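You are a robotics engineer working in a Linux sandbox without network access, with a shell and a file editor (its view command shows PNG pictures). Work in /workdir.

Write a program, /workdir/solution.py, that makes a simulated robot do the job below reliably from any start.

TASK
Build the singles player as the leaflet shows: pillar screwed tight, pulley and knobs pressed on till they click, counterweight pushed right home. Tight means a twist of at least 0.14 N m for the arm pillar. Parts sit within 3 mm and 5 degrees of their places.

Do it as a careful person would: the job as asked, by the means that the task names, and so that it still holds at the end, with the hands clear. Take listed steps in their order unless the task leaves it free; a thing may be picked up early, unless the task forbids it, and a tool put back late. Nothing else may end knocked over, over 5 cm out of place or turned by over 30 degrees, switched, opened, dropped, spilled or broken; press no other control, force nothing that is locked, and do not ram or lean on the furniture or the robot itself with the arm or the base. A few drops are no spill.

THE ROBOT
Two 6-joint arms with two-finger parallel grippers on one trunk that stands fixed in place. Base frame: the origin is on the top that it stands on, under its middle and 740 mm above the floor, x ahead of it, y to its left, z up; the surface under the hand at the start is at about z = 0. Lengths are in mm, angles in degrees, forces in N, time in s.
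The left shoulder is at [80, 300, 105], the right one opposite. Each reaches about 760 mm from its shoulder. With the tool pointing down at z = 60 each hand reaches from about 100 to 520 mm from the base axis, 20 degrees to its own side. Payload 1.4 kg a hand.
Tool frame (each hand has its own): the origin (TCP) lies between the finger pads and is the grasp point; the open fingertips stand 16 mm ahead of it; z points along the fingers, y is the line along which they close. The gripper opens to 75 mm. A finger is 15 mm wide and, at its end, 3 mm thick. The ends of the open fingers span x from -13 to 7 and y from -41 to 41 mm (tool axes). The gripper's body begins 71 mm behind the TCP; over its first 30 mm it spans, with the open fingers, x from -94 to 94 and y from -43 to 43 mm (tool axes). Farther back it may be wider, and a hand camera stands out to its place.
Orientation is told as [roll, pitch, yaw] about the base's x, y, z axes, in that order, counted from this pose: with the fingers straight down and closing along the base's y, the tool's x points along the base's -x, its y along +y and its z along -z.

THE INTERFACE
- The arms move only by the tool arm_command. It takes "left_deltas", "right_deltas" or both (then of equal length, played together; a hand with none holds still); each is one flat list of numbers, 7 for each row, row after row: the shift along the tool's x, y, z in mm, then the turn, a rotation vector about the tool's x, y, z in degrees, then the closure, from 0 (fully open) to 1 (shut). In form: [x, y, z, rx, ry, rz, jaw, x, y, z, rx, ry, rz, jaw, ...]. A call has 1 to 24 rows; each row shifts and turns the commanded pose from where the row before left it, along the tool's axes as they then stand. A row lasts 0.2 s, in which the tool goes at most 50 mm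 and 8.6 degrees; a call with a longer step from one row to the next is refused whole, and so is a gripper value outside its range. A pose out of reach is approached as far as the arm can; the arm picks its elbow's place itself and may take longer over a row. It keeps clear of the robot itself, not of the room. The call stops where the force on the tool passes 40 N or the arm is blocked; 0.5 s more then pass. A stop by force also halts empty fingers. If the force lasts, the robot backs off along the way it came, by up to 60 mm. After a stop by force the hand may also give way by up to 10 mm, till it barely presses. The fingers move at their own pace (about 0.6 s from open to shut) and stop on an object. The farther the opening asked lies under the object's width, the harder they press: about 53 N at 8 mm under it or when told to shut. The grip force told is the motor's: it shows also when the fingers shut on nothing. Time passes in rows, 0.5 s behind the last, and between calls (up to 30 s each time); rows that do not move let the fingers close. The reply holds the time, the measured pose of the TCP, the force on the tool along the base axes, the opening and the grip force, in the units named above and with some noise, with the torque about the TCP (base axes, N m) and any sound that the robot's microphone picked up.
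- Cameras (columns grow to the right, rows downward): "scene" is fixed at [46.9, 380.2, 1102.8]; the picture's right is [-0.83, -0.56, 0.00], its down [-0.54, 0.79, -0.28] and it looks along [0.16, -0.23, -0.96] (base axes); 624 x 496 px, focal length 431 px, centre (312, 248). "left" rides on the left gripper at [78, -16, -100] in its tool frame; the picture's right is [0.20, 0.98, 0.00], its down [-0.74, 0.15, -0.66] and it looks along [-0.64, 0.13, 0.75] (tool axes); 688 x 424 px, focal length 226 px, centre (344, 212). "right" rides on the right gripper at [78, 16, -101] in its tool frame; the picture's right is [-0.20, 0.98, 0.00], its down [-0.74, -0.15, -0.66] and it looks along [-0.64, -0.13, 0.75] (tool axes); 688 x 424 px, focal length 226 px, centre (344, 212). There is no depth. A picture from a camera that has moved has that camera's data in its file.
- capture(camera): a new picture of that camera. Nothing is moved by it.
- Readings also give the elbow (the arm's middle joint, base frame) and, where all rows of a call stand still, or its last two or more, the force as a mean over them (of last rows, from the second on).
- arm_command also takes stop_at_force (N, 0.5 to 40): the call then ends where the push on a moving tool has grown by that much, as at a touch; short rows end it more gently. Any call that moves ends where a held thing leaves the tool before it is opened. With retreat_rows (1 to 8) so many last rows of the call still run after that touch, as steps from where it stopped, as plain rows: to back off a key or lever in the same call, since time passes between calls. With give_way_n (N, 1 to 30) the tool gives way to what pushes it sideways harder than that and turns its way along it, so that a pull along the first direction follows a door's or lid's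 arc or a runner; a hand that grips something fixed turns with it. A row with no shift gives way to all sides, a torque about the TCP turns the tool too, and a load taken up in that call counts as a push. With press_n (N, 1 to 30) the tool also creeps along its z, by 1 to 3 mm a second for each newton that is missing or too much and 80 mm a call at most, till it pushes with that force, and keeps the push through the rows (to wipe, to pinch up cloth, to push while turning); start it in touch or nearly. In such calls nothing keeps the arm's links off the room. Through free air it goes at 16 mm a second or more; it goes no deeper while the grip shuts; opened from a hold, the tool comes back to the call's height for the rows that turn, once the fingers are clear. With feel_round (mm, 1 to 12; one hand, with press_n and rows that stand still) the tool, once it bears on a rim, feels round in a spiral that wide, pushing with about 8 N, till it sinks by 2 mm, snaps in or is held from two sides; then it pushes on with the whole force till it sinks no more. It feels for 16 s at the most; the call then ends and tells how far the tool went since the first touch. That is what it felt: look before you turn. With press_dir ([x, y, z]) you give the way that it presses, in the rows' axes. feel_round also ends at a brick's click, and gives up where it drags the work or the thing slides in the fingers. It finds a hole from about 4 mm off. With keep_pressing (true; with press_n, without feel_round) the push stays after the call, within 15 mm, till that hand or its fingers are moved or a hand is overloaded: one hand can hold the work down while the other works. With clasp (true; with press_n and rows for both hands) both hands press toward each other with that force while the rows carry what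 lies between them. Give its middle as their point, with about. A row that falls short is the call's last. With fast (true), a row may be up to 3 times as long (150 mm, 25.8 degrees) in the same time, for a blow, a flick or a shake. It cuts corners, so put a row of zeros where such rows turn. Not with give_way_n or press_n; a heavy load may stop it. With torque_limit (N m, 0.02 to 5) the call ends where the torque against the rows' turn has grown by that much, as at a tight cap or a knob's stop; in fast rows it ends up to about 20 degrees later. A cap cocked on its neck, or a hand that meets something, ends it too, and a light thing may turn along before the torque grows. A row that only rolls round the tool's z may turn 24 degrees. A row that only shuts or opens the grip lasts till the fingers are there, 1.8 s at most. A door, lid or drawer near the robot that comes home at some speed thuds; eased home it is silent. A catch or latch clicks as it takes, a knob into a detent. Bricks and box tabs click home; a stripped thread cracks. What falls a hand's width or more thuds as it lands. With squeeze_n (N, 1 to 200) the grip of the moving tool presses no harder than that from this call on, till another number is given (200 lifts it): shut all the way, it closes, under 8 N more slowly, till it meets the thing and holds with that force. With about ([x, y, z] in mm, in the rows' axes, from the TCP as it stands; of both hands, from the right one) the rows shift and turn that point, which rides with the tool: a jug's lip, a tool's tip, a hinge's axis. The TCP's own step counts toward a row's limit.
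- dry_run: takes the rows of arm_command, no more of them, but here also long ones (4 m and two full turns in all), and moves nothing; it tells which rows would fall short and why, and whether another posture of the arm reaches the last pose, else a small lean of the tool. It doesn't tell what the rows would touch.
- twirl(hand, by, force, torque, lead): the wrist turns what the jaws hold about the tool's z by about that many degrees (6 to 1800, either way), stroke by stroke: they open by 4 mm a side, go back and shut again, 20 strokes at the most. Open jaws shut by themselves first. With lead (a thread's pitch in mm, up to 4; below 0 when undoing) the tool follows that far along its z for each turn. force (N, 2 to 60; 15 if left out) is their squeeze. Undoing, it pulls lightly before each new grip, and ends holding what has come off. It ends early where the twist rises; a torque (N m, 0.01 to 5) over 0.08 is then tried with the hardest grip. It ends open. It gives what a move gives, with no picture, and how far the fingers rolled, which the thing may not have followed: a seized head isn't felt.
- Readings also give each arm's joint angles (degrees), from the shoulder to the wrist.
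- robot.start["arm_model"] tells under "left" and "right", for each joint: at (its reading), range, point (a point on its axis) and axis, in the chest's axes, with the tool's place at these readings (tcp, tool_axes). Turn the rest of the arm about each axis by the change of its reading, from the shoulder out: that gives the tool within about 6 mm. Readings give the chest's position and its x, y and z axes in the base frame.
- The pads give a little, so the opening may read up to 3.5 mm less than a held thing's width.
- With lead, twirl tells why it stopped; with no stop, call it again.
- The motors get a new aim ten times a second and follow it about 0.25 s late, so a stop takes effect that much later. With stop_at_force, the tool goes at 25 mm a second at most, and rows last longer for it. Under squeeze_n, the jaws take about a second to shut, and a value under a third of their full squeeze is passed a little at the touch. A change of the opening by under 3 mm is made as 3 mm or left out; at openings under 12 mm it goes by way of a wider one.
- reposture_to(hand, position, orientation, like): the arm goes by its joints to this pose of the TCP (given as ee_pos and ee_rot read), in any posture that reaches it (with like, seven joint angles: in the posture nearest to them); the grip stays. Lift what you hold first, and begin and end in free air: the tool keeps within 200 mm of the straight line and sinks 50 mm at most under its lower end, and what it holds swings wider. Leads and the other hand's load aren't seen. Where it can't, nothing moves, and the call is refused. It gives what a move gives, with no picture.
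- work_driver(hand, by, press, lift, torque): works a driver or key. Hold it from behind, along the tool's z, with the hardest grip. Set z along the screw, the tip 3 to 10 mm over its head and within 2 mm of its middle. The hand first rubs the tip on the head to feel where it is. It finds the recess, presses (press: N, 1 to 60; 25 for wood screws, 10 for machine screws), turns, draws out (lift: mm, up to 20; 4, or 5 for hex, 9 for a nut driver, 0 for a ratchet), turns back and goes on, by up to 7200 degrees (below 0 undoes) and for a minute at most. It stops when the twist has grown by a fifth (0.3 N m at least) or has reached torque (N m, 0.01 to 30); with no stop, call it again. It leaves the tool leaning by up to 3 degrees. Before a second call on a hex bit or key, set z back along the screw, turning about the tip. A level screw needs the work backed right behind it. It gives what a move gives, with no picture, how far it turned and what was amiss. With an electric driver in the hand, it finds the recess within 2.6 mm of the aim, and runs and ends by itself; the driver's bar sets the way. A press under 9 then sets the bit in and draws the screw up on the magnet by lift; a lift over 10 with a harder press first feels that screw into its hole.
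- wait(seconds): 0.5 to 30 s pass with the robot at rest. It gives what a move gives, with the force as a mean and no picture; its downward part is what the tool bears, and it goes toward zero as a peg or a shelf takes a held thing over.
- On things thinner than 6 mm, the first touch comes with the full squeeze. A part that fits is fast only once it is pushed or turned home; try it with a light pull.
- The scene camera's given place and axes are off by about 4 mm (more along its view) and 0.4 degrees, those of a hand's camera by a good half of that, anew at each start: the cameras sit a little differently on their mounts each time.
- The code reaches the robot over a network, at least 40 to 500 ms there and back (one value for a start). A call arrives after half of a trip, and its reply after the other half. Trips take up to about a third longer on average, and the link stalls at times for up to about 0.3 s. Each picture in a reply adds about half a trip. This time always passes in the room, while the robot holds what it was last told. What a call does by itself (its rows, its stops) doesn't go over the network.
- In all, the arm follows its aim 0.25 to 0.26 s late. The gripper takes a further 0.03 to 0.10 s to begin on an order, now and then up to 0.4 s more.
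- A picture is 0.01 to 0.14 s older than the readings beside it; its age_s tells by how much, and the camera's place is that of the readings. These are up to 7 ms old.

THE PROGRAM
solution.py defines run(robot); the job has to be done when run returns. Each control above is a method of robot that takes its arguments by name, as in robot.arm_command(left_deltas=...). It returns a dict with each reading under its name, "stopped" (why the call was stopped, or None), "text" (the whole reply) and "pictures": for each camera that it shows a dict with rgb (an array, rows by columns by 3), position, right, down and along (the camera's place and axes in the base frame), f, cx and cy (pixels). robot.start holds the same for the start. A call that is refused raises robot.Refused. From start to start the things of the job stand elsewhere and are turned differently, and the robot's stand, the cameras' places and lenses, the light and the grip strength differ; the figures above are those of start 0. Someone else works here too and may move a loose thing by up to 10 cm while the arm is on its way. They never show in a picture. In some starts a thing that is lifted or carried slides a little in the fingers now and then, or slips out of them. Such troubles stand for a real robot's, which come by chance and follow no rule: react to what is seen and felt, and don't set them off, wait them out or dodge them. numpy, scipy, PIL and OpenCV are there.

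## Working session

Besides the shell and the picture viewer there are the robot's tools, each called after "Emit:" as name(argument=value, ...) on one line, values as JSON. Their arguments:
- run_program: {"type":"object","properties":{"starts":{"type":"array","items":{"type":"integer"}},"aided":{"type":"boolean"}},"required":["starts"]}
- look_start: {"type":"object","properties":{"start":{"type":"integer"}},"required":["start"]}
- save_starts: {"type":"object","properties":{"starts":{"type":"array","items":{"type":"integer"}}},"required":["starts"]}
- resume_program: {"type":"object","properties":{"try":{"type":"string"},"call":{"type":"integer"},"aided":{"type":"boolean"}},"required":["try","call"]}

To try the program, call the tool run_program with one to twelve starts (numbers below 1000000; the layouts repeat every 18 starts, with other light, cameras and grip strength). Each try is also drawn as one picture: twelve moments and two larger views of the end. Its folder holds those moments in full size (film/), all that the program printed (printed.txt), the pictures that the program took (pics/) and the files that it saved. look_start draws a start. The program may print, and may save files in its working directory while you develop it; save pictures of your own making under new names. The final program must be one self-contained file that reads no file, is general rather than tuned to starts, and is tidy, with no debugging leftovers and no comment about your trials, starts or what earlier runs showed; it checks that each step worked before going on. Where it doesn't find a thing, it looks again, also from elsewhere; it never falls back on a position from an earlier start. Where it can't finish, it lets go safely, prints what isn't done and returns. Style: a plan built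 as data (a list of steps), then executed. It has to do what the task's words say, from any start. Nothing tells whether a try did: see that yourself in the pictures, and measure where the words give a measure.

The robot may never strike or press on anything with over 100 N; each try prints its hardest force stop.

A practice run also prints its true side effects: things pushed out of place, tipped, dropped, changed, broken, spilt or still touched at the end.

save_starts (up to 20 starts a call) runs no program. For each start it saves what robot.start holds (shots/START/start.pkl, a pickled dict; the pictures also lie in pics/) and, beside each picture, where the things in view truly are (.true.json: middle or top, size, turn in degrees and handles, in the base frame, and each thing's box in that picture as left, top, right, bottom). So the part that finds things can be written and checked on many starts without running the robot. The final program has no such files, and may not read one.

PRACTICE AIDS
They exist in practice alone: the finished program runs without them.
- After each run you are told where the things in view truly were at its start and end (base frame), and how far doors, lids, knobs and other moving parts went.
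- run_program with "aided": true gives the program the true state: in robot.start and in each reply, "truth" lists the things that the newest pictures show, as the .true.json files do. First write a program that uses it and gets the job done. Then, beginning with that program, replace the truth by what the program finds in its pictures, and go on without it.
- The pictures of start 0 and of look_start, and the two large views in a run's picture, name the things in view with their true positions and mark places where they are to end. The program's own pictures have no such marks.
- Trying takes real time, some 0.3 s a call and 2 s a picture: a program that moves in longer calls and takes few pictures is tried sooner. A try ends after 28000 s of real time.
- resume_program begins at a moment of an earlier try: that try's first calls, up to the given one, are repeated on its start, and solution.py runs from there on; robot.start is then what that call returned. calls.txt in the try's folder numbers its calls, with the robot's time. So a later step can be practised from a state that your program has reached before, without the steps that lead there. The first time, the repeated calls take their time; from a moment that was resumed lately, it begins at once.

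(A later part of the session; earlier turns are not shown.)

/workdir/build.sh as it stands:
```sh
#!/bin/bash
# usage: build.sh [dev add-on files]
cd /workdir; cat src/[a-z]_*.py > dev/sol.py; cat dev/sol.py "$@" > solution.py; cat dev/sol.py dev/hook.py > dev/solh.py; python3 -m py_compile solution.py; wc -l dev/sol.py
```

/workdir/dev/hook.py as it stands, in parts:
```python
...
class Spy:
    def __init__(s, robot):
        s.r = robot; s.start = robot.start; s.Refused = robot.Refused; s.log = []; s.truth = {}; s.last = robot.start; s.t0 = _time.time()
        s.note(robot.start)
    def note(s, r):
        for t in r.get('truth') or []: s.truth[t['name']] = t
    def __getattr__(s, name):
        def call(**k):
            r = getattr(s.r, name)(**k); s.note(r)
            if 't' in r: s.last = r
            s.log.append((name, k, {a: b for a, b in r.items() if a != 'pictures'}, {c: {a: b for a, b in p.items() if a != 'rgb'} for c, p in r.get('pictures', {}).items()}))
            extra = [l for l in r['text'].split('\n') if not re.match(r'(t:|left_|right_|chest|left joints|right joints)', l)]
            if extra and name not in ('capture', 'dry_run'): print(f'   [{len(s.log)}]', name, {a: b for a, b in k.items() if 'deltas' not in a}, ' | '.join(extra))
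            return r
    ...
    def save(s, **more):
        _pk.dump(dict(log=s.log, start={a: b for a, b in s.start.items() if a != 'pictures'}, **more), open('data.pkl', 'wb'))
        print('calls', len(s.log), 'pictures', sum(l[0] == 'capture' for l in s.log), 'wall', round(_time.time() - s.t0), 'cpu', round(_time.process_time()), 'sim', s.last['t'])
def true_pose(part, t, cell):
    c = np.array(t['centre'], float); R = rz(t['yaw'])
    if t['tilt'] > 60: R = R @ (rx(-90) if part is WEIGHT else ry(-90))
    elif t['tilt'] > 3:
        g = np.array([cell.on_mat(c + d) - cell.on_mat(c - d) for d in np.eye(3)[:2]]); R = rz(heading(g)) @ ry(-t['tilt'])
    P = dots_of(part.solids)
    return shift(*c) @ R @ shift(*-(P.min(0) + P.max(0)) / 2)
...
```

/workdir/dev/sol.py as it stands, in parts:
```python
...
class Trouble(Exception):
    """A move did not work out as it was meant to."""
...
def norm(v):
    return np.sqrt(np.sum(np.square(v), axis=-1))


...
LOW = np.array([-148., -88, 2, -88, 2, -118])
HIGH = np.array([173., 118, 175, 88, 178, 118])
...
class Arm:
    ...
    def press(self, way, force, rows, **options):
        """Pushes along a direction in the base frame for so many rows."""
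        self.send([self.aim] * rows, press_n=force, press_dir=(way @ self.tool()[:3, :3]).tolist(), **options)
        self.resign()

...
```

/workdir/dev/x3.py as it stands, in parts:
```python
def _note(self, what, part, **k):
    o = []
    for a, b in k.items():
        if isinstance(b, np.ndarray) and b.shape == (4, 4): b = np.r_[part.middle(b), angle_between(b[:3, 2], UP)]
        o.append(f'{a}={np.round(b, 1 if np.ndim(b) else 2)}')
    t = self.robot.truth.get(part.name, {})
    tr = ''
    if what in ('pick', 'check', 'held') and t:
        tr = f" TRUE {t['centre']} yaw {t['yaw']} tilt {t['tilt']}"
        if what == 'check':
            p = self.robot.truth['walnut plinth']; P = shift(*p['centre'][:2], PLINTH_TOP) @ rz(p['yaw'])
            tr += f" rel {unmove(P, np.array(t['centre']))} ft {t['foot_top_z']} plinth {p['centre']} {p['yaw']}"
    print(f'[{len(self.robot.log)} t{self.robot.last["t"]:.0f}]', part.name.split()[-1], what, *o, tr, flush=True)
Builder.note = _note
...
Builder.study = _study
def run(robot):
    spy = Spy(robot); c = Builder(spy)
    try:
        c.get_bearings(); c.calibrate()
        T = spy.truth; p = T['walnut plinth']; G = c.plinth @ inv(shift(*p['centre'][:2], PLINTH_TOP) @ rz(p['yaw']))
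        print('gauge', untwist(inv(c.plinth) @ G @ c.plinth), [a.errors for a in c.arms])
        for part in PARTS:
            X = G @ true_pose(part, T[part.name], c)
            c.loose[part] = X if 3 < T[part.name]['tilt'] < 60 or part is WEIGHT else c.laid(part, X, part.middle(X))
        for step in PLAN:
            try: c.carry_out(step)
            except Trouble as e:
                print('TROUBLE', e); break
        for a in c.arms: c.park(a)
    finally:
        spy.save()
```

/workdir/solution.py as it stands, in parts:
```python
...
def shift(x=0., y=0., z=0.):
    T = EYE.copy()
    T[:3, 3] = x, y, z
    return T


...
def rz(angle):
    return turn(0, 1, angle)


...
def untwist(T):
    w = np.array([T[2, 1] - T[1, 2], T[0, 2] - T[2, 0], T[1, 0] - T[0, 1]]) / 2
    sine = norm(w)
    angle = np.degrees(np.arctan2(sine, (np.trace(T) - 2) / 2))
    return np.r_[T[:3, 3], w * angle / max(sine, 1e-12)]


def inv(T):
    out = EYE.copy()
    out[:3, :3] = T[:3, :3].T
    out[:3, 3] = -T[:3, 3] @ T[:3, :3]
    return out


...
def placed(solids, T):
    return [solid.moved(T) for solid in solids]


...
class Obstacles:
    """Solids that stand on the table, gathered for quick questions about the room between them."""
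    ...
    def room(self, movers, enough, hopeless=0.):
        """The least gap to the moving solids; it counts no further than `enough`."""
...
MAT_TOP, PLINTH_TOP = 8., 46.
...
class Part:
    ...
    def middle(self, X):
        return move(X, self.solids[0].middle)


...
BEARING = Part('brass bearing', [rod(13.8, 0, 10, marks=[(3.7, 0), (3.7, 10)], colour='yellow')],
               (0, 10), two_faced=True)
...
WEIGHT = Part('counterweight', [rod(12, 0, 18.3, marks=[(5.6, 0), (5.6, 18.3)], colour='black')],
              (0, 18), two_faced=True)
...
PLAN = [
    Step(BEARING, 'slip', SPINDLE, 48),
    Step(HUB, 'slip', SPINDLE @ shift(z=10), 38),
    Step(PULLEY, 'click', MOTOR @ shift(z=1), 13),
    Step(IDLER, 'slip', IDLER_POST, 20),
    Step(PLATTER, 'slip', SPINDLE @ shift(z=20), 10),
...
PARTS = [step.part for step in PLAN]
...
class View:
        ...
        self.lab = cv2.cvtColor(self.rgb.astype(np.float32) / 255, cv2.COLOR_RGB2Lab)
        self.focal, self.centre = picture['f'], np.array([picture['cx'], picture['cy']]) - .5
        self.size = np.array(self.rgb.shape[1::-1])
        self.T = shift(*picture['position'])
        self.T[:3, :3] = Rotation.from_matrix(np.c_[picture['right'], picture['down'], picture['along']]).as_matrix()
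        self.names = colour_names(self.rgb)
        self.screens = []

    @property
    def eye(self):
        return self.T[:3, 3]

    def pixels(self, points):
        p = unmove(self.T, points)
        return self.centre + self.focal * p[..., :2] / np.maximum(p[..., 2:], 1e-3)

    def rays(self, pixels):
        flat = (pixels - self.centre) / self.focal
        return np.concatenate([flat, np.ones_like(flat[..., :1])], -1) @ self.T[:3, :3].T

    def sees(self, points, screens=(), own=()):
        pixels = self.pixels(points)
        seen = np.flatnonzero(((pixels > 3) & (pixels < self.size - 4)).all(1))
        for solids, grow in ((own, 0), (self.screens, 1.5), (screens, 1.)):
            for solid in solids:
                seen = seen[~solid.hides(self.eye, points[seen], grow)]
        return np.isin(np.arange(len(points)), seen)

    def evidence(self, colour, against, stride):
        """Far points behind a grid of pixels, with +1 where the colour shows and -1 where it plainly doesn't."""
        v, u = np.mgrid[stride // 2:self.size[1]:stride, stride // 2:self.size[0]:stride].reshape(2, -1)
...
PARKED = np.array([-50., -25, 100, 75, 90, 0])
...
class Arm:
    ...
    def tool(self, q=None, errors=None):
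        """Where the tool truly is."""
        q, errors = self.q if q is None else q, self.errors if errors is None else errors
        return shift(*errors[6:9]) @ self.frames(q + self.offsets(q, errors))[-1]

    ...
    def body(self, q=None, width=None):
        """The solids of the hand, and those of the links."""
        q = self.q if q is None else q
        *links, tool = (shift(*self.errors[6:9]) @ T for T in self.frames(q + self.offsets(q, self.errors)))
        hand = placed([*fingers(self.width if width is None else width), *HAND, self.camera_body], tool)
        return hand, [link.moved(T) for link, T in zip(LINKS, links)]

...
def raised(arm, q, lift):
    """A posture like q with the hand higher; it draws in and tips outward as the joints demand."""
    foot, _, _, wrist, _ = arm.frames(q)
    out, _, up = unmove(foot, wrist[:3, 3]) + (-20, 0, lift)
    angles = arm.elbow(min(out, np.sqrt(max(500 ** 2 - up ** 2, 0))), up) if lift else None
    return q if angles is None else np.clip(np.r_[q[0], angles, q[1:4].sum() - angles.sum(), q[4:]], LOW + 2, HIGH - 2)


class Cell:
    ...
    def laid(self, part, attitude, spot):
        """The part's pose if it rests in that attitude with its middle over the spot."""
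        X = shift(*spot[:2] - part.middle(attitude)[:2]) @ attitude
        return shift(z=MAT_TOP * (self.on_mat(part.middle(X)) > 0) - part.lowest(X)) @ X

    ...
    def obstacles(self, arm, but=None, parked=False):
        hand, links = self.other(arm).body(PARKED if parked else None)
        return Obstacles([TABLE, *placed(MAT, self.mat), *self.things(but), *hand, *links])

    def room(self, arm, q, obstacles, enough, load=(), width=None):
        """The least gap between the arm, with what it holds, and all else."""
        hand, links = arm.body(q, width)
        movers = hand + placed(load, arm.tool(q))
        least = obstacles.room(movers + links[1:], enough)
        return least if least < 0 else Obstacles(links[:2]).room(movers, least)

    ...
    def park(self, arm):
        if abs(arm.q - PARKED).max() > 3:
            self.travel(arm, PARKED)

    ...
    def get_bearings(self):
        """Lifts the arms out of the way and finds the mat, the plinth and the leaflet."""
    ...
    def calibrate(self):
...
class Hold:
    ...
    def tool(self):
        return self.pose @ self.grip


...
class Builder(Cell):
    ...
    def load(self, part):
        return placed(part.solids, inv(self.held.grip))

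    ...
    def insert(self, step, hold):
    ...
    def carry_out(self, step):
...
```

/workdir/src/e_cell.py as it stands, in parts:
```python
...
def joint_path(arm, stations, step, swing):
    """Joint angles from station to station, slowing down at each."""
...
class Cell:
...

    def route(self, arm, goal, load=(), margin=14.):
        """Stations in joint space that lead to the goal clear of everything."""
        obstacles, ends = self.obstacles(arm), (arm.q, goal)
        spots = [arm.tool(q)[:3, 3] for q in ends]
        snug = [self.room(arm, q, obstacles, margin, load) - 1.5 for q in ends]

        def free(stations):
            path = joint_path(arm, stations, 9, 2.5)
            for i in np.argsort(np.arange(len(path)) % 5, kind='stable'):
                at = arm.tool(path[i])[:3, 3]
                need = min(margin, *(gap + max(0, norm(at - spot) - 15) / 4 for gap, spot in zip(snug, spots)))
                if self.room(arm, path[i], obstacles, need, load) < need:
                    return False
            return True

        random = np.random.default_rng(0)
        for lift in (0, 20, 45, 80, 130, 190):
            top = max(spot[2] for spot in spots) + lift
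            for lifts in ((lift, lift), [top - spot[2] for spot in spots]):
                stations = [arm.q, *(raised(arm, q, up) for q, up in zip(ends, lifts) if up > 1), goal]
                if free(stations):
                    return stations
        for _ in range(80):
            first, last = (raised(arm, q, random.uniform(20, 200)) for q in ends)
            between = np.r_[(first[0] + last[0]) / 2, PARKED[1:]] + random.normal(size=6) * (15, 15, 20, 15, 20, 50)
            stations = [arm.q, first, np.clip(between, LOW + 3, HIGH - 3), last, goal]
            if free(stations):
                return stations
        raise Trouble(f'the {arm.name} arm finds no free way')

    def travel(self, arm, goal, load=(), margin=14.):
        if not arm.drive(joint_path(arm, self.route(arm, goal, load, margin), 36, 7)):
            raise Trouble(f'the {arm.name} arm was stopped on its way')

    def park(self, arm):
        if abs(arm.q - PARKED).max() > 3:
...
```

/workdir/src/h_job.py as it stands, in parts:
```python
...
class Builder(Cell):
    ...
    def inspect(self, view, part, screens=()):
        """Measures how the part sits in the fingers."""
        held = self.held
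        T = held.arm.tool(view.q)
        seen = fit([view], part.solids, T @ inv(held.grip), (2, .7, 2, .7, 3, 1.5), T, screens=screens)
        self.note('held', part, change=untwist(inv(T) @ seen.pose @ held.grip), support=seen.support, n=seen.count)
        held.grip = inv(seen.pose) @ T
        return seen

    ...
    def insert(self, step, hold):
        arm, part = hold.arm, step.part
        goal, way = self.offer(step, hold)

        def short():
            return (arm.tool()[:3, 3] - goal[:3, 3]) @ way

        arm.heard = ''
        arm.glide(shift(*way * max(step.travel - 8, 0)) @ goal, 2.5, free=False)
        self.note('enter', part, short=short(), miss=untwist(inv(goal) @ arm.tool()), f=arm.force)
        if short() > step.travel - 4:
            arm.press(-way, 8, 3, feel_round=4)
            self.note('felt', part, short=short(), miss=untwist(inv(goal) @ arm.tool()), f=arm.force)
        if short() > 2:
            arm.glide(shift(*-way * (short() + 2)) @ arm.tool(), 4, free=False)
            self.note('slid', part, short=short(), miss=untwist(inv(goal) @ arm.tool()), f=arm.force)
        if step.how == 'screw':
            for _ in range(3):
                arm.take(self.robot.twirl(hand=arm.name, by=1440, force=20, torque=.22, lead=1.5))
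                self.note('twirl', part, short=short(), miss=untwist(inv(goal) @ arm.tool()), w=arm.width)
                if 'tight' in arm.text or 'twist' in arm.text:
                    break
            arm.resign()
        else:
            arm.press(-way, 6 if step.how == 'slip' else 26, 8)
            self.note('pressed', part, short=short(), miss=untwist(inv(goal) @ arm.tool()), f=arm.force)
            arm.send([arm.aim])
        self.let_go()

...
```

Emit:
run_program(starts=[1,2], aided=true)

```text
start 1: the program ran to its end; ended at 149 s after 48 calls; force stops 0; side effects: player bearing is still touched; picture: runs/010_start1/film.png
truly, at the start (base frame, mm): walnut plinth middle [360.0, 252.0, 51.0], turned 10.0 degrees; brass bearing middle [112.0, 415.0, 5.0], turned -161.0 degrees; platter hub middle [148.0, 536.0, 10.0], turned 19.0 degrees; idler wheel middle [146.0, -56.0, 9.0], turned -134.0 degrees; spoked platter middle [393.0, 615.0, 13.0], turned 178.0 degrees; singles adapter middle [236.0, -54.0, 15.0], turned 39.0 degrees; arm rest middle [450.0, -85.0, 32.0], turned -90.0 degrees; tone arm middle [358.0, 61.0, 19.0], turned -90.0 degrees; counterweight middle [355.0, -15.0, 23.0], turned -90.0 degrees; motor pulley middle [269.0, 595.0, 16.0], turned -109.0 degrees; arm pillar middle [491.0, 22.0, 21.0], turned 170.0 degrees; speed knob middle [387.0, -129.0, 17.0], turned -100.0 degrees; volume knob middle [338.0, -107.0, 17.0], turned 48.0 degrees; blue work mat middle [355.0, 260.0, 7.0], turned -90.0 degrees; singles player leaflet middle [639.0, 277.0, 133.0], turned -90.0 degrees
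truly, at the end (base frame, mm): walnut plinth middle [360.0, 252.0, 51.0], turned 10.0 degrees; brass bearing middle [194.0, 460.0, 220.0], turned -130.0 degrees; platter hub middle [148.0, 536.0, 10.0], turned 19.0 degrees; idler wheel middle [146.0, -56.0, 9.0], turned -134.0 degrees; spoked platter middle [393.0, 615.0, 13.0], turned 178.0 degrees; singles adapter middle [236.0, -54.0, 15.0], turned 39.0 degrees; arm rest middle [450.0, -85.0, 32.0], turned -90.0 degrees; tone arm middle [358.0, 61.0, 19.0], turned -90.0 degrees; counterweight middle [355.0, -15.0, 23.0], turned -90.0 degrees; arm pillar middle [491.0, 22.0, 21.0], turned 170.0 degrees; speed knob middle [387.0, -129.0, 17.0], turned -100.0 degrees; volume knob middle [338.0, -107.0, 17.0], turned 48.0 degrees; blue work mat middle [355.0, 260.0, 7.0], turned -90.0 degrees
gauge [ 0.91 -0.09  0.    0.    0.   -0.07] [array([ 0.55,  0.1 , -0.6 ,  1.57,  2.35, -1.14,  3.69, -3.35, -2.09,  0.08,  0.1 ,  0.36]), array([-0.06, -0.29, -0.06,  0.52,  0.54,  0.65,  2.39,  0.35, -0.92,  0.43,  0.22,  0.7 ])]
[41 t129] bearing study support=0.81 n=204 
[41 t129] bearing pick X=[111.8 418.6   6.9   0.4] planned=[113.1 415.4   5.    0. ]  TRUE [112.0, 415.0, 5.0] yaw -161.0 tilt 0
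[43 t133] bearing grip miss=[ 0.6 -0.5 -0.7  0.1  0.6 -0.2] 
[44 t134] bearing width w=-1.9 
[46 t136] bearing held change=[ 0.3  0.5  0.1 -0.2 -1.5  0. ] support=0.8 n=132  TRUE [113.0, 416.0, 46.0] yaw -161.0 tilt 0
TROUBLE the left arm finds no free way
calls 48 pictures 17 wall 207 cpu 22 sim 148.6

start 2: the program crashed; ended at 167 s after 61 calls; force stops 0; side effects: none; picture: runs/010_start2/film.png
truly, at the start (base frame, mm): walnut plinth middle [290.0, -190.0, 51.0], turned -90.0 degrees; brass bearing middle [64.0, 72.0, 5.0], turned -5.0 degrees; platter hub middle [40.0, -159.0, 10.0], turned 174.0 degrees; idler wheel middle [182.0, -450.0, 17.0], turned -2.0 degrees; spoked platter middle [340.0, 103.0, 13.0], turned -54.0 degrees; singles adapter middle [-28.0, -349.0, 7.0], turned 111.0 degrees; arm rest middle [400.0, -535.0, 32.0], turned -90.0 degrees; tone arm middle [308.0, -389.0, 19.0], turned -90.0 degrees; counterweight middle [305.0, -465.0, 23.0], turned -90.0 degrees; motor pulley middle [157.0, 124.0, 16.0], turned -91.0 degrees; arm pillar middle [451.0, -459.0, 21.0], turned -139.0 degrees; speed knob middle [359.0, -527.0, 17.0], turned -34.0 degrees; volume knob middle [269.0, -518.0, 17.0], turned 19.0 degrees
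truly, at the end (base frame, mm): walnut plinth middle [290.0, -190.0, 51.0], turned -90.0 degrees; brass bearing middle [295.0, -152.0, 56.0], turned -105.0 degrees; platter hub middle [40.0, -159.0, 10.0], turned 174.0 degrees; idler wheel middle [182.0, -450.0, 17.0], turned -2.0 degrees; spoked platter middle [340.0, 103.0, 13.0], turned -54.0 degrees; singles adapter middle [-28.0, -349.0, 7.0], turned 111.0 degrees; tone arm middle [308.0, -389.0, 19.0], turned -90.0 degrees; counterweight middle [305.0, -465.0, 23.0], turned -90.0 degrees; motor pulley middle [157.0, 124.0, 16.0], turned -91.0 degrees; speed knob middle [359.0, -527.0, 17.0], turned -34.0 degrees; volume knob middle [269.0, -518.0, 17.0], turned 19.0 degrees; blue work mat middle [305.0, -190.0, 7.0], turned -90.0 degrees; singles player leaflet middle [584.0, -174.0, 133.0], turned -92.0 degrees
  0.4] planned=[67.3 70.8  5.   0. ]  TRUE [64.0, 72.0, 5.0] yaw -5.0 tilt 0
[45 t127] bearing grip miss=[ 0.7  0.2 -0.9 -0.3  0.   0.4] 
[46 t128] bearing width w=-1.1 
[48 t130] bearing held change=[ 0.3 -0.2 -0.7  0.3  2.3 -0.2] support=0.72 n=140  TRUE [64.0, 71.0, 44.0] yaw -5.0 tilt 0
[50 t135] bearing held change=[ 0.3 -0.2 -0.4 -0.2  0.6  0.2] support=0.71 n=138  TRUE [294.0, -152.0, 110.0] yaw -105.0 tilt 1
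[50 t135] bearing plinth change=[ 0.  -0.3 -0.3 -0.6  0.1 -0.1] support=0.75 
[52 t137] bearing held change=[ 0.1  0.  -0.2 -0.2 -0.   0.2] support=0.7 n=139  TRUE [295.0, -153.0, 104.0] yaw -105.0 tilt 3
[52 t137] bearing plinth change=[ 0.1 -0.3  0.  -0.8  0.3 -0.2] support=0.77 
[53 t139] bearing offer miss=[ 0.6 -0.2  0.   0.1  0.2  0.3] 
[54 t140] bearing enter short=44.09 miss=[ -7.6   0.9 -43.4  -0.1  -0.3  -0.2] f=[1.2 0.2 7.1] 
   [55] arm_command {'press_n': 8, 'press_dir': [0.18430323075172858, 0.0034226856076049615, 0.9828634718808641], 'feel_round': 4} the right tool went since the first touch: [-0.5, 0.6, -3.6]
[55 t158] bearing felt short=39.52 miss=[ -7.    1.2 -38.9   1.2  -2.   -0.8] f=[-3.9 -1.4 11.9] 
[56 t161] bearing slid short=3.51 miss=[-0.7  2.4 -3.5  0.9 -2.  -0.9] f=[-2.  -2.2 20.3] 
[57 t163] bearing pressed short=4.17 miss=[-0.8  2.5 -4.1  1.1 -1.2 -0.9] f=[-2.8 -2.5  8.8] 
[61 t167] bearing plinth change=[-0.3 -0.5 -0.  -0.7  0.2 -0.1] support=0.72 
[61 t167] bearing check off=[-0.2 -0.   5.4 -0.1  0.2  0. ] support=0.58 n=203  TRUE [295.0, -152.0, 56.0] yaw -105.0 tilt 4 rel [-38.   5.  10.] ft [50.0, 63.0] plinth [290.0, -190.0, 51.0] -90.0
TROUBLE the right arm finds no free way
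calls 61 pictures 20 wall 260 cpu 25 sim 166.8
Traceback (most recent call last):
  File "solution.py", line 1403, in run
    for a in c.arms: c.park(a)
                     ~~~~~~^^^
  File "solution.py", line 861, in park
    self.travel(arm, PARKED)
    ~~~~~~~~~~~^^^^^^^^^^^^^
  File "solution.py", line 856, in travel
    if not arm.drive(joint_path(arm, self.route(arm, goal, load, margin), 36, 7)):
                                     ~~~~~~~~~~^^^^^^^^^^^^^^^^^^^^^^^^^
  File "solution.py", line 853, in route
    raise Trouble(f'the {arm.name} arm finds no free way')
<run_path>.Trouble: the right arm finds no free way
```

```bash
cd /workdir; ls runs/010_start2/pics runs/010_start2/film; cat > dev/crop.py <<'EOF'
import sys,cv2,numpy as np
# crop.py out scale  file:x0,y0,x1,y1 ...
sc=float(sys.argv[1]);ims=[]
for a in sys.argv[2:]:
    f,_,b=a.partition(':');im=cv2.imread(f)
    if b: x0,y0,x1,y1=map(int,b.split(','));im=im[y0:y1,x0:x1]
    ims.append(cv2.resize(im,None,fx=sc,fy=sc,interpolation=cv2.INTER_CUBIC if sc>=1 else cv2.INTER_AREA))
h=max(i.shape[0] for i in ims);w=max(i.shape[1] for i in ims);n=max(1,min(len(ims),1500//w))
ims=[np.pad(i,((0,h-i.shape[0]),(0,w-i.shape[1]),(0,0))) for i in ims];ims+=[0*ims[0]]*(-len(ims)%n)
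cv2.imwrite('/workdir/dev/v.png',np.vstack([np.hstack(ims[i:i+n]) for i in range(0,len(ims),n)]))
EOF
cd runs/010_start2/pics; python3 ../../../dev/crop.py 2.2 050_right.png:220,90,440,300 052_right.png:220,90,440,300 061_right.png:220,40,440,250
```

```text
runs/010_start2/film:
00_0s.png
01_10s.png
02_24s.png
03_37s.png
04_54s.png
05_69s.png
06_77s.png
07_88s.png
08_117s.png
09_130s.png
10_158s.png
11_167s.png

runs/010_start2/pics:
000_left.json
000_left.png
000_right.json
000_right.png
000_scene.json
000_scene.png
004_scene.json
004_scene.png
008_left.json
008_left.png
011_left.json
011_left.png
013_left.json
013_left.png
016_left.json
016_left.png
020_left.json
020_left.png
023_left.json
023_left.png
025_left.json
025_left.png
031_right.json
031_right.png
034_right.json
034_right.png
036_right.json
036_right.png
039_right.json
039_right.png
042_right.json
042_right.png
045_right.json
045_right.png
047_right.json
047_right.png
053_right.json
053_right.png
064_right.json
064_right.png
066_right.json
066_right.png
069_right.json
069_right.png
080_right.json
080_right.png[ WARN:0@0.010] global loadsave.cpp:275 findDecoder imread_('050_right.png'): can't open/read file: check file path/integrity
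Traceback (most recent call last):
  File "/workdir/runs/010_start2/pics/../../../dev/crop.py", line 6, in <module>
    if b: x0,y0,x1,y1=map(int,b.split(','));im=im[y0:y1,x0:x1]
                                               ~~^^^^^^^^^^^^^
TypeError: 'NoneType' object is not subscriptable
```

View /workdir/dev/v.png

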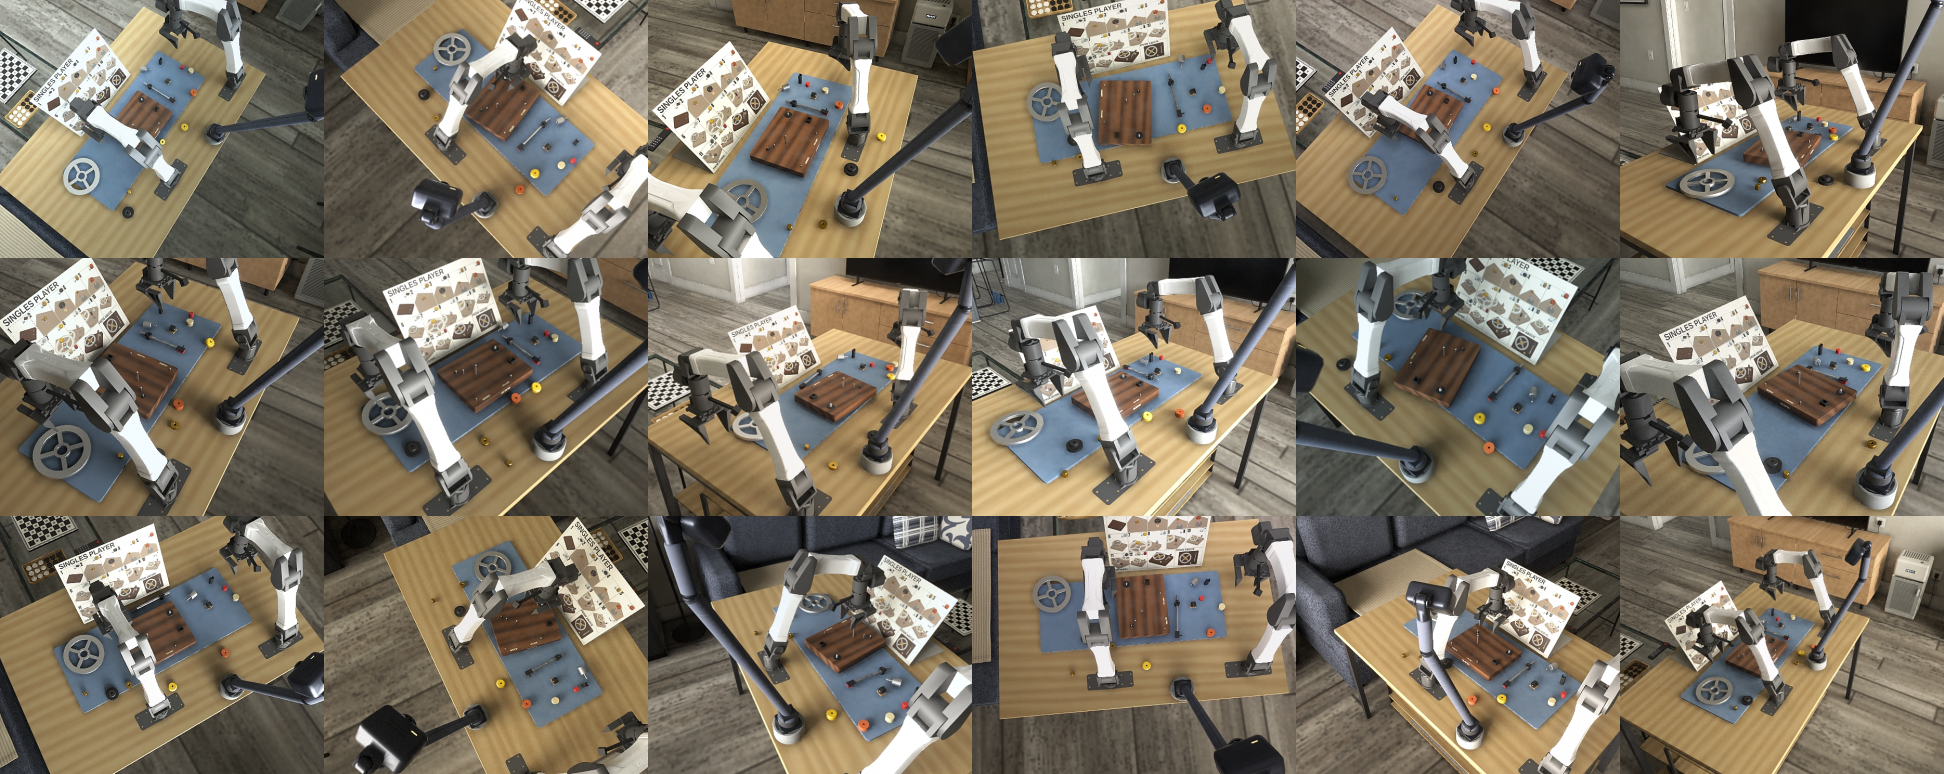

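```bash
cd /workdir/runs/010_start2/pics; python3 ../../../dev/crop.py 2.2 066_right.png:220,110,440,300 069_right.png:220,110,440,300 080_right.png:220,90,440,280
```

```text
(no output)
```

View /workdir/dev/v.png

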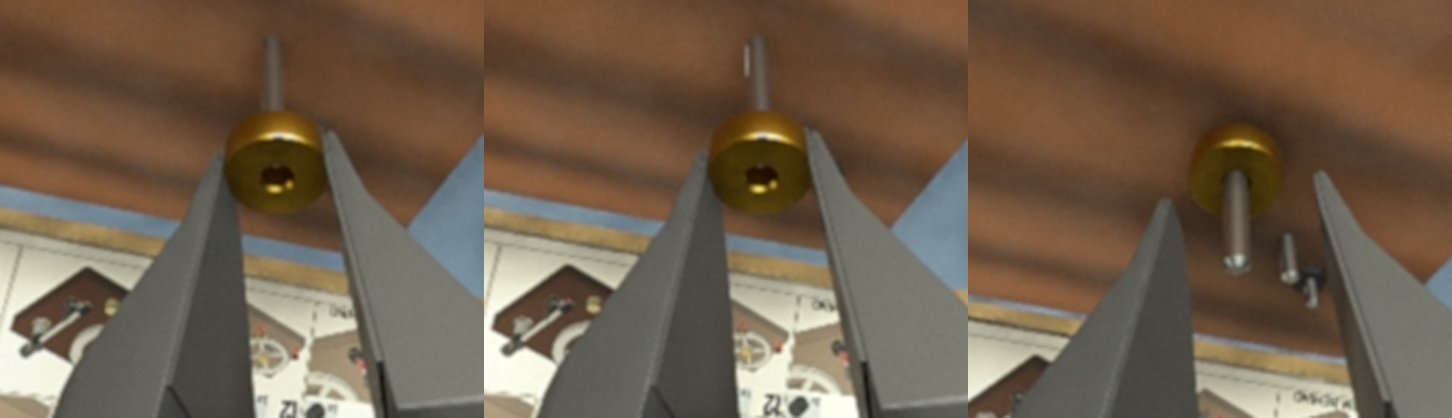

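```bash
cd /workdir; python3 - <<'EOF'
s=open('dev/hook.py').read()
s=s.replace("s.log = []; s.truth = {};","s.log = []; s.cks = {}; s.n0 = 0; s.truth = {};")
s=s.replace("_pk.dump(dict(log=s.log,","_pk.dump(dict(log=s.log, cks=s.cks, n0=s.n0,")
s=s.replace("print(f'   [{len(s.log)}]', name, {a: b for a, b in k.items() if 'deltas' not in a}, ' | '.join(extra))","print(f'   [{s.n}]', name, *[f'{a}={b}' for a, b in k.items() if 'deltas' not in a and a != 'press_dir'], ':', ' | '.join(extra))")
s=s.replace("    def note(s, r):","""    @property
    def n(s): return s.n0 + len(s.log)
    def checkpoint(s, c):
        arms = [{k: copy.deepcopy(v) for k, v in a.__dict__.items() if k not in ('robot', 'camera_body')} for a in c.arms]
        s.cks[s.n] = dict(arms=arms, mat=c.mat, plinth=c.plinth, leaflet=c.leaflet, loose={p.name: X for p, X in c.loose.items()}, built=len(c.built), truth=copy.deepcopy(s.truth))
        print(f'== checkpoint {s.n}: built {len(c.built)}', flush=True)
    def restore(s, folder, n, cls):
        ck = _pk.load(open(folder + '/data.pkl', 'rb'))['cks'][n]; s.n0 = n
        c = cls.__new__(cls); st = s.start; s.start = _pk.load(open('/workdir/shots/0/start.pkl', 'rb')); c.__init__(s); s.start = st
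        for a, d in zip(c.arms, ck['arms']): a.__dict__.update(d)
        c.mat, c.plinth, c.leaflet, c.built = ck['mat'], ck['plinth'], ck['leaflet'], PLAN[:ck['built']]
        c.loose = {p: ck['loose'][p.name] for p in PARTS if p.name in ck['loose']}; s.truth = ck['truth']
        if 't' not in s.last: s.last = dict(t=0)
        return c
    def note(s, r):""")
s+='''class Replay:
    """Gives back the replies of an earlier try."""
    class Refused(Exception): pass
    def __init__(s, folder, n=0):
        import glob
        d = _pk.load(open(folder + '/data.pkl', 'rb')); s.log = d['log']; s.i = n - d['n0']; s.folder = folder
        files = sorted(glob.glob(folder + '/pics/*.png'), key=lambda f: int(f.split('/')[-1].split('_')[0]))
        s.start = dict(d['start'], pictures={})
        for f in files:
            if f.split('/')[-1].startswith('000_'):
                import json; s.start['pictures'][f.split('_')[-1][:-4]] = dict({k: np.array(v) for k, v in json.load(open(f[:-3] + 'json')).items()}, rgb=cv2.imread(f)[..., ::-1].copy())
        shots = [i for i, l in enumerate(s.log) if l[0] == 'capture']
        s.files = dict(zip(shots, files[len(files) - len(shots):]))
    def __getattr__(s, name):
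        def call(**k):
            if s.i >= len(s.log): raise SystemExit('end of log')
            n, _, r, pics = s.log[s.i]
            if n != name: raise SystemExit(f'diverged at {s.i}: {name} for {n}')
            r = dict(r, pictures={c: dict(p, rgb=cv2.imread(s.files[s.i])[..., ::-1].copy()) for c, p in pics.items()}); s.i += 1
            return r
        return call
'''
open('dev/hook.py','w').write(s)
s=open('dev/x3.py').read()
s=s.replace("len(self.robot.log)","self.robot.n")
a=s.index('def run(robot)')
s=s[:a]+'''RESUME = None
def run(robot):
    spy = Spy(robot)
    try:
        if RESUME: c = spy.restore(*RESUME, Builder)
        else:
            c = Builder(spy); c.get_bearings(); c.calibrate()
            T = spy.truth; p = T['walnut plinth']; G = c.plinth @ inv(shift(*p['centre'][:2], PLINTH_TOP) @ rz(p['yaw']))
            print('gauge', untwist(inv(c.plinth) @ G @ c.plinth), [a.errors for a in c.arms])
            for part in PARTS:
                X = G @ true_pose(part, T[part.name], c)
                c.loose[part] = X if 3 < T[part.name]['tilt'] < 60 or part is WEIGHT else c.laid(part, X, part.middle(X))
        globals()['CELL'] = c
        for step in PLAN[len(c.built):]:
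            spy.checkpoint(c)
            try: c.carry_out(step)
            except Trouble as e:
                print('TROUBLE', e); spy.checkpoint(c); break
        else:
            for a in c.arms: c.park(a)
    finally:
        if not isinstance(robot, Replay): spy.save()
'''
open('dev/x3.py','w').write(s)
EOF
cat > dev/rp.py <<'EOF'
import sys;sys.path.insert(0,'/workdir')
import solution as S
from solution import *
def replay(folder,n=0):
    folder='/workdir/runs/'+folder
    S.RESUME=(folder,n) if n else None
    try: S.run(Replay(folder,n))
    except SystemExit as e: print('STOP',e)
    return S.CELL
EOF
./build.sh dev/hook.py dev/x3.py; python3 - <<'EOF'
import pickle
for f in ('010_start1','010_start2'):
    d=pickle.load(open(f'/workdir/runs/{f}/data.pkl','rb'));d['n0']=0;pickle.dump(d,open(f'/workdir/runs/{f}/data.pkl','wb'))
EOF
cat > dev/d1.py <<'EOF'
from rp import *
c=replay(sys.argv[1])
arm=c.arms[int(sys.argv[2])]
ob=c.obstacles(arm);load=c.load(BEARING) if c.held else ()
print(arm.q, c.room(arm,arm.q,ob,14,load))
def why(q):
    hand,links=arm.body(q);out=[]
    for i,m in enumerate(hand+placed(load,arm.tool(q))+links[1:]):
        for j,s in enumerate(ob.solids):
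            r=Obstacles([s]).room([m],14)
            if r<14: out.append((i,j,round(r,1)))
    return out, Obstacles(links[:2]).room(hand,14)
for lift in (0,5,10,20,40,80): print(lift,raised(arm,arm.q,lift),why(raised(arm,arm.q,lift)))
print(why(PARKED))
EOF
cd dev; python3 d1.py 010_start2 1 | tail -9;  python3 d1.py 010_start1 0 | tail -9
```

```text
1332 dev/sol.py
== checkpoint 61: built 1
[ 32.2    3.45 108.57  60.37  89.39   0.69] 12.027014378005774
0 [ 32.2    3.45 108.57  60.37  89.39   0.69] ([(1, 3, np.float64(12.0))], 14)
5 [ 32.2    3.31 107.58  61.51  89.39   0.69] ([(1, 3, np.float64(12.0))], 14)
10 [ 32.2    3.18 106.56  62.65  89.39   0.69] ([(1, 3, np.float64(12.0))], 14)
20 [ 32.2    3.   104.48  64.92  89.39   0.69] ([(1, 3, np.float64(12.0))], 14)
40 [ 32.2    2.89 100.05  69.46  89.39   0.69] ([], 14)
80 [32.2   3.72 90.03 78.64 89.39  0.69] ([], 14)
([], 14)
== checkpoint 46: built 0
[-62.88 -30.42 140.27  63.31  82.48 -41.92] 12.913707056748471
0 [-62.88 -30.42 140.27  63.31  82.48 -41.92] ([], np.float64(12.913707056748471))
5 [-62.88 -30.55 139.19  64.52  82.48 -41.92] ([], np.float64(10.568451870740184))
10 [-62.88 -30.65 138.1   65.71  82.48 -41.92] ([], np.float64(9.70599100356359))
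20 [-62.88 -30.76 135.88  68.05  82.48 -41.92] ([], np.float64(11.406692762923484))
40 [-62.88 -30.68 131.3   72.55  82.48 -41.92] ([], 14)
80 [-62.88 -29.47 121.56  81.08  82.48 -41.92] ([], 14)
([], 14)
```

```bash
cd /workdir; python3 - <<'EOF'
s=open('src/e_cell.py').read()
old=s[s.index("    def route(self"):s.index("    def travel(self")]
new='''    def route(self, arm, goal, load=(), margin=14.):
        """Stations in joint space that lead to the goal clear of everything."""
        obstacles, ends = self.obstacles(arm), (arm.q, goal)
        spots = [arm.tool(q)[:3, 3] for q in ends]
        snug = [self.room(arm, q, obstacles, margin, load) - 1.5 for q in ends]

        def free(stations, margin):
            path = joint_path(arm, stations, 9, 2.5)
            for i in np.argsort(np.arange(len(path)) % 5, kind='stable'):
                at = arm.tool(path[i])[:3, 3]
                need = min(margin, *(gap + max(0, norm(at - spot) - 35) / 4 for gap, spot in zip(snug, spots)))
                if self.room(arm, path[i], obstacles, need, load) < need:
                    return False
            return True

        def arches():
            for lift in (0, 20, 45, 80, 130, 190):
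                top = max(spot[2] for spot in spots) + lift
                for lifts in ((lift, lift), [top - spot[2] for spot in spots]):
                    yield [arm.q, *(raised(arm, q, up) for q, up in zip(ends, lifts) if up > 1), goal]

        def detours():
            random = np.random.default_rng(0)
            for _ in range(60):
                first, last = (raised(arm, q, random.uniform(20, 200)) for q in ends)
                between = np.r_[(first[0] + last[0]) / 2, PARKED[1:]] + random.normal(size=6) * (15, 15, 20, 15, 20, 50)
                yield [arm.q, first, np.clip(between, LOW + 3, HIGH - 3), last, goal]

        for ways, share in ((arches, 1), (arches, .6), (detours, .6), (arches, .3), (detours, .3)):
            for stations in ways():
                if free(stations, margin * share):
                    return stations
        raise Trouble(f'the {arm.name} arm finds no free way')

'''
s=s.replace(old,new)
open('src/e_cell.py','w').write(s)
s=open('src/h_job.py').read()
s=s.replace("(2, .7, 2, .7, 3, 1.5), T, screens=screens)","(2, .7, 2, .15, .15, .15), T, screens=screens)")
s=s.replace("""            arm.press(-way, 6 if step.how == 'slip' else 26, 8)
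            self.note('pressed', part, short=short(), miss=untwist(inv(goal) @ arm.tool()), f=arm.force)
""","""            for force in (6, 14, 26):
                if step.how == 'slip' and force > 6 and short() < 1:
                    break
                arm.press(-way, force, 8)
                self.note('pressed', part, short=short(), miss=untwist(inv(goal) @ arm.tool()), f=arm.force)
""")
open('src/h_job.py','w').write(s)
s=open('dev/x3.py').read()
s=s.replace("if what in ('pick', 'check', 'held') and t:","if what in ('pick', 'check', 'held') and t:")
open('dev/x3.py','w').write(s)
EOF
./build.sh dev/hook.py dev/x3.py
```

```text
1339 dev/sol.py
```

Emit:
run_program(starts=[1,2], aided=true)

```text
start 1: the program ran to its end; ended at 406 s after 183 calls; force stops 1, the hardest at 62 N; side effects: player adapter is still touched; picture: runs/011_start1/film.png
truly, at the start (base frame, mm): walnut plinth middle [360.0, 252.0, 51.0], turned 10.0 degrees; brass bearing middle [112.0, 415.0, 5.0], turned -161.0 degrees; platter hub middle [148.0, 536.0, 10.0], turned 19.0 degrees; idler wheel middle [146.0, -56.0, 9.0], turned -134.0 degrees; spoked platter middle [393.0, 615.0, 13.0], turned 178.0 degrees; singles adapter middle [236.0, -54.0, 15.0], turned 39.0 degrees; arm rest middle [450.0, -85.0, 32.0], turned -90.0 degrees; tone arm middle [358.0, 61.0, 19.0], turned -90.0 degrees; counterweight middle [355.0, -15.0, 23.0], turned -90.0 degrees; motor pulley middle [269.0, 595.0, 16.0], turned -109.0 degrees; arm pillar middle [491.0, 22.0, 21.0], turned 170.0 degrees; speed knob middle [387.0, -129.0, 17.0], turned -100.0 degrees; volume knob middle [338.0, -107.0, 17.0], turned 48.0 degrees; blue work mat middle [355.0, 260.0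, 7.0], turned -90.0 degrees; singles player leaflet middle [639.0, 277.0, 133.0], turned -90.0 degrees
truly, at the end (base frame, mm): walnut plinth middle [337.0, 253.0, 51.0], turned -20.0 degrees; brass bearing middle [303.0, 270.0, 52.0], turned 146.0 degrees; platter hub middle [336.0, 248.0, 56.0], turned -52.0 degrees; idler wheel middle [274.0, 274.0, 59.0], turned -73.0 degrees; spoked platter middle [330.0, 262.0, 71.0], turned 95.0 degrees; singles adapter middle [240.0, -51.0, 15.0], turned 43.0 degrees; arm rest middle [449.0, -83.0, 32.0], turned -90.0 degrees; tone arm middle [357.0, 62.0, 19.0], turned -90.0 degrees; counterweight middle [354.0, -13.0, 23.0], turned -90.0 degrees; arm pillar middle [489.0, 20.0, 21.0], turned -110.0 degrees; speed knob middle [386.0, -127.0, 17.0], turned -100.0 degrees; volume knob middle [337.0, -105.0, 17.0], turned 48.0 degrees; blue work mat middle [354.0, 262.0, 7.0], turned -90.0 degrees
platter plinth change=[ 0.7  5.6  1.1 -0.3  0.4 -1.2] support=0.36 
   [161] arm_command : stops so far: 1, the hardest at 62 N
   [162] arm_command : stops so far: 1, the hardest at 62 N
   [163] arm_command : stops so far: 1, the hardest at 62 N
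   [164] arm_command : stops so far: 1, the hardest at 62 N
   [165] arm_command : stops so far: 1, the hardest at 62 N
   [166] arm_command : stops so far: 1, the hardest at 62 N
[166 t360] platter offer miss=[-4.4 -0.4 -1.6 -0.   0.4  0.1] 
   [167] arm_command : stops so far: 1, the hardest at 62 N
[167 t362] platter enter short=6.04 miss=[-13.8   0.1  -2.1  -0.1  -3.9  -0. ] f=[1.6 1.9 1.4] 
   [168] arm_command press_n=8 feel_round=4 : the left tool went since the first touch: [-1.6, 0.6, -3.9] | stops so far: 1, the hardest at 62 N
[168 t380] platter felt short=-2.34 miss=[ -8.4   4.    4.9   1.2 -10.4  -1.6] f=[-0.9 -0.6  7. ] 
   [169] arm_command press_n=6 : stops so far: 1, the hardest at 62 N
[169 t383] platter pressed short=-2.34 miss=[ -8.3   3.9   4.9   1.3 -10.3  -1.5] f=[-0.9  0.3  5.7] 
   [170] arm_command : stops so far: 1, the hardest at 62 N
   [171] arm_command : stops so far: 1, the hardest at 62 N
   [172] arm_command : stops so far: 1, the hardest at 62 N
[173 t387] platter plinth change=[ 3.4  1.1  0.1 -2.8  0.5 -1.3] support=0.34 
[173 t387] platter check off=[-1.7  3.2  9.1 -0.9  3.8 -2.8] support=0.41 n=869  TRUE [330.0, 262.0, 71.0] yaw 95.0 tilt 2 rel [-9.66  6.06 25.  ] ft [63.0, 79.0] plinth [337.0, 253.0, 51.0] -20.0
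== checkpoint 173: built 5
   [174] arm_command : stops so far: 1, the hardest at 62 N
[175 t394] adapter study support=0.86 n=289 
[175 t394] adapter pick X=[230.5 -53.   20.2   1.2] planned=[237.  -53.6  15.    0. ]  TRUE [235.0, -52.0, 15.0] yaw 39.0 tilt 0
   [176] arm_command : stops so far: 1, the hardest at 62 N
   [177] arm_command : stops so far: 1, the hardest at 62 N
   [178] arm_command : stops so far: 1, the hardest at 62 N
   [179] arm_command : stops so far: 1, the hardest at 62 N
   [180] arm_command : stops so far: 1, the hardest at 62 N
   [181] arm_command : stops so far: 1, the hardest at 62 N
   [182] arm_command : stops so far: 1, the hardest at 62 N
[182 t404] adapter grip miss=[  5.2 -19.9  -5.   -3.9   1.7   5. ] 
   [183] arm_command : stops so far: 1, the hardest at 62 N
[183 t406] adapter width w=-36.6 
TROUBLE the singles adapter is not rightly between the fingers
== checkpoint 183: built 5
calls 183 pictures 41 wall 790 cpu 29 sim 405.5

start 2: the program ran to its end; ended at 284 s after 150 calls; force stops 2, the hardest at 59 N; side effects: player platter is still touched; picture: runs/011_start2/film.png
truly, at the start (base frame, mm): walnut plinth middle [290.0, -190.0, 51.0], turned -90.0 degrees; brass bearing middle [64.0, 72.0, 5.0], turned -5.0 degrees; platter hub middle [40.0, -159.0, 10.0], turned 174.0 degrees; idler wheel middle [182.0, -450.0, 17.0], turned -2.0 degrees; spoked platter middle [340.0, 103.0, 13.0], turned -54.0 degrees; singles adapter middle [-28.0, -349.0, 7.0], turned 111.0 degrees; arm rest middle [400.0, -535.0, 32.0], turned -90.0 degrees; tone arm middle [308.0, -389.0, 19.0], turned -90.0 degrees; counterweight middle [305.0, -465.0, 23.0], turned -90.0 degrees; motor pulley middle [157.0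, 124.0, 16.0], turned -91.0 degrees; arm pillar middle [451.0, -459.0, 21.0], turned -139.0 degrees; speed knob middle [359.0, -527.0, 17.0], turned -34.0 degrees; volume knob middle [269.0, -518.0, 17.0], turned 19.0 degrees
truly, at the end (base frame, mm): walnut plinth middle [305.0, -234.0, 51.0], turned -105.0 degrees; brass bearing middle [319.0, -199.0, 51.0], turned -125.0 degrees; platter hub middle [319.0, -199.0, 66.0], turned 121.0 degrees; idler wheel middle [326.0, -117.0, 55.0], turned 74.0 degrees; spoked platter middle [274.0, 128.0, 13.0], turned -81.0 degrees; singles adapter middle [-28.0, -349.0, 7.0], turned 111.0 degrees; arm rest middle [400.0, -535.0, 32.0], turned -90.0 degrees; tone arm middle [306.0, -400.0, 19.0], turned -96.0 degrees; counterweight middle [305.0, -465.0, 23.0], turned -90.0 degrees; motor pulley middle [360.0, -143.0, 54.0], turned 115.0 degrees; arm pillar middle [451.0, -459.0, 21.0], turned -14.0 degrees; speed knob middle [359.0, -527.0, 17.0], turned -34.0 degrees; volume knob middle [269.0, -518.0, 17.0], turned 19.0 degrees; blue work mat middle [305.0, -190.0, 7.0], turned -90.0 degrees; singles player leaflet middle [584.0, -174.0, 133.0], turned -92.0 degrees
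1.7 -0.   0.1  0. ] support=0.76 n=150  TRUE [328.0, -126.0, 67.0] yaw 74.0 tilt 2
[129 t255] wheel plinth change=[-1.5 -0.5  4.6  2.5  0.3  0.1] support=0.08 
   [130] arm_command : stops so far: 2, the hardest at 59 N
[131 t257] wheel held change=[-0.2  0.   0.4 -0.   0.1  0. ] support=0.79 n=149  TRUE [326.0, -124.0, 73.0] yaw 74.0 tilt 2
[131 t257] wheel plinth change=[-4.9  0.2  4.1  2.1  0.3  0.2] support=0.08 
   [132] arm_command : stops so far: 2, the hardest at 59 N
   [133] arm_command : stops so far: 2, the hardest at 59 N
[133 t260] wheel offer miss=[-0.2 -0.3 -0.3 -0.4 -0.8  0. ] 
   [134] arm_command : stops so far: 2, the hardest at 59 N
[134 t262] wheel enter short=6.96 miss=[-0.3 -0.5 -7.  -0.2  0.8  0.1] f=[ 1.  -0.3  1.3] 
   [135] arm_command : stops so far: 2, the hardest at 59 N
[135 t263] wheel slid short=-3.5 miss=[ 0.9 -0.   3.4 -0.1  1.4 -0. ] f=[-0.4  0.5  5.6] 
   [136] arm_command press_n=6 : stops so far: 2, the hardest at 59 N
[136 t266] wheel pressed short=-3.7 miss=[ 0.9 -0.   3.6 -0.1  1.4 -0. ] f=[2.3 1.7 8.4] 
   [137] arm_command : stops so far: 2, the hardest at 59 N
   [138] arm_command : stops so far: 2, the hardest at 59 N
   [139] arm_command : stops so far: 2, the hardest at 59 N
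[140 t270] wheel plinth change=[-0.4  8.   6.6  1.6  1.3 -2.9] support=0.08 
[140 t270] wheel check off=[-3.6 -9.6 -5.9 -2.  -0.4  0.4] support=0.74 n=224  TRUE [326.0, -117.0, 55.0] yaw 74.0 tilt 0 rel [-118.45  -10.      9.  ] ft [46.0, 63.0] plinth [305.0, -234.0, 51.0] -105.0
== checkpoint 140: built 4
   [141] arm_command : stops so far: 2, the hardest at 59 N
[142 t274] platter study support=0.07 n=1019 
[142 t274] platter pick X=[346.7 102.5  12.8   0.7] planned=[343.3 101.4  13.    0. ]  TRUE [267.0, 106.0, 13.0] yaw -55.0 tilt 0
   [143] arm_command : stops so far: 2, the hardest at 59 N
   [144] arm_command : stops so far: 2, the hardest at 59 N
   [145] arm_command : stops so far: 2, the hardest at 59 N
   [146] arm_command : stops so far: 2, the hardest at 59 N
   [147] arm_command : stops so far: 2, the hardest at 59 N
   [148] arm_command : stops so far: 2, the hardest at 59 N
   [149] arm_command : stops so far: 2, the hardest at 59 N
[149 t283] platter grip miss=[-0.3 -1.2 -0.6 -0.7 -0.7  0.2] 
   [150] arm_command : stops so far: 2, the hardest at 59 N
[150 t284] platter width w=-25.7 
TROUBLE the spoked platter is not rightly between the fingers
== checkpoint 150: built 4
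calls 150 pictures 36 wall 498 cpu 28 sim 284.4
```

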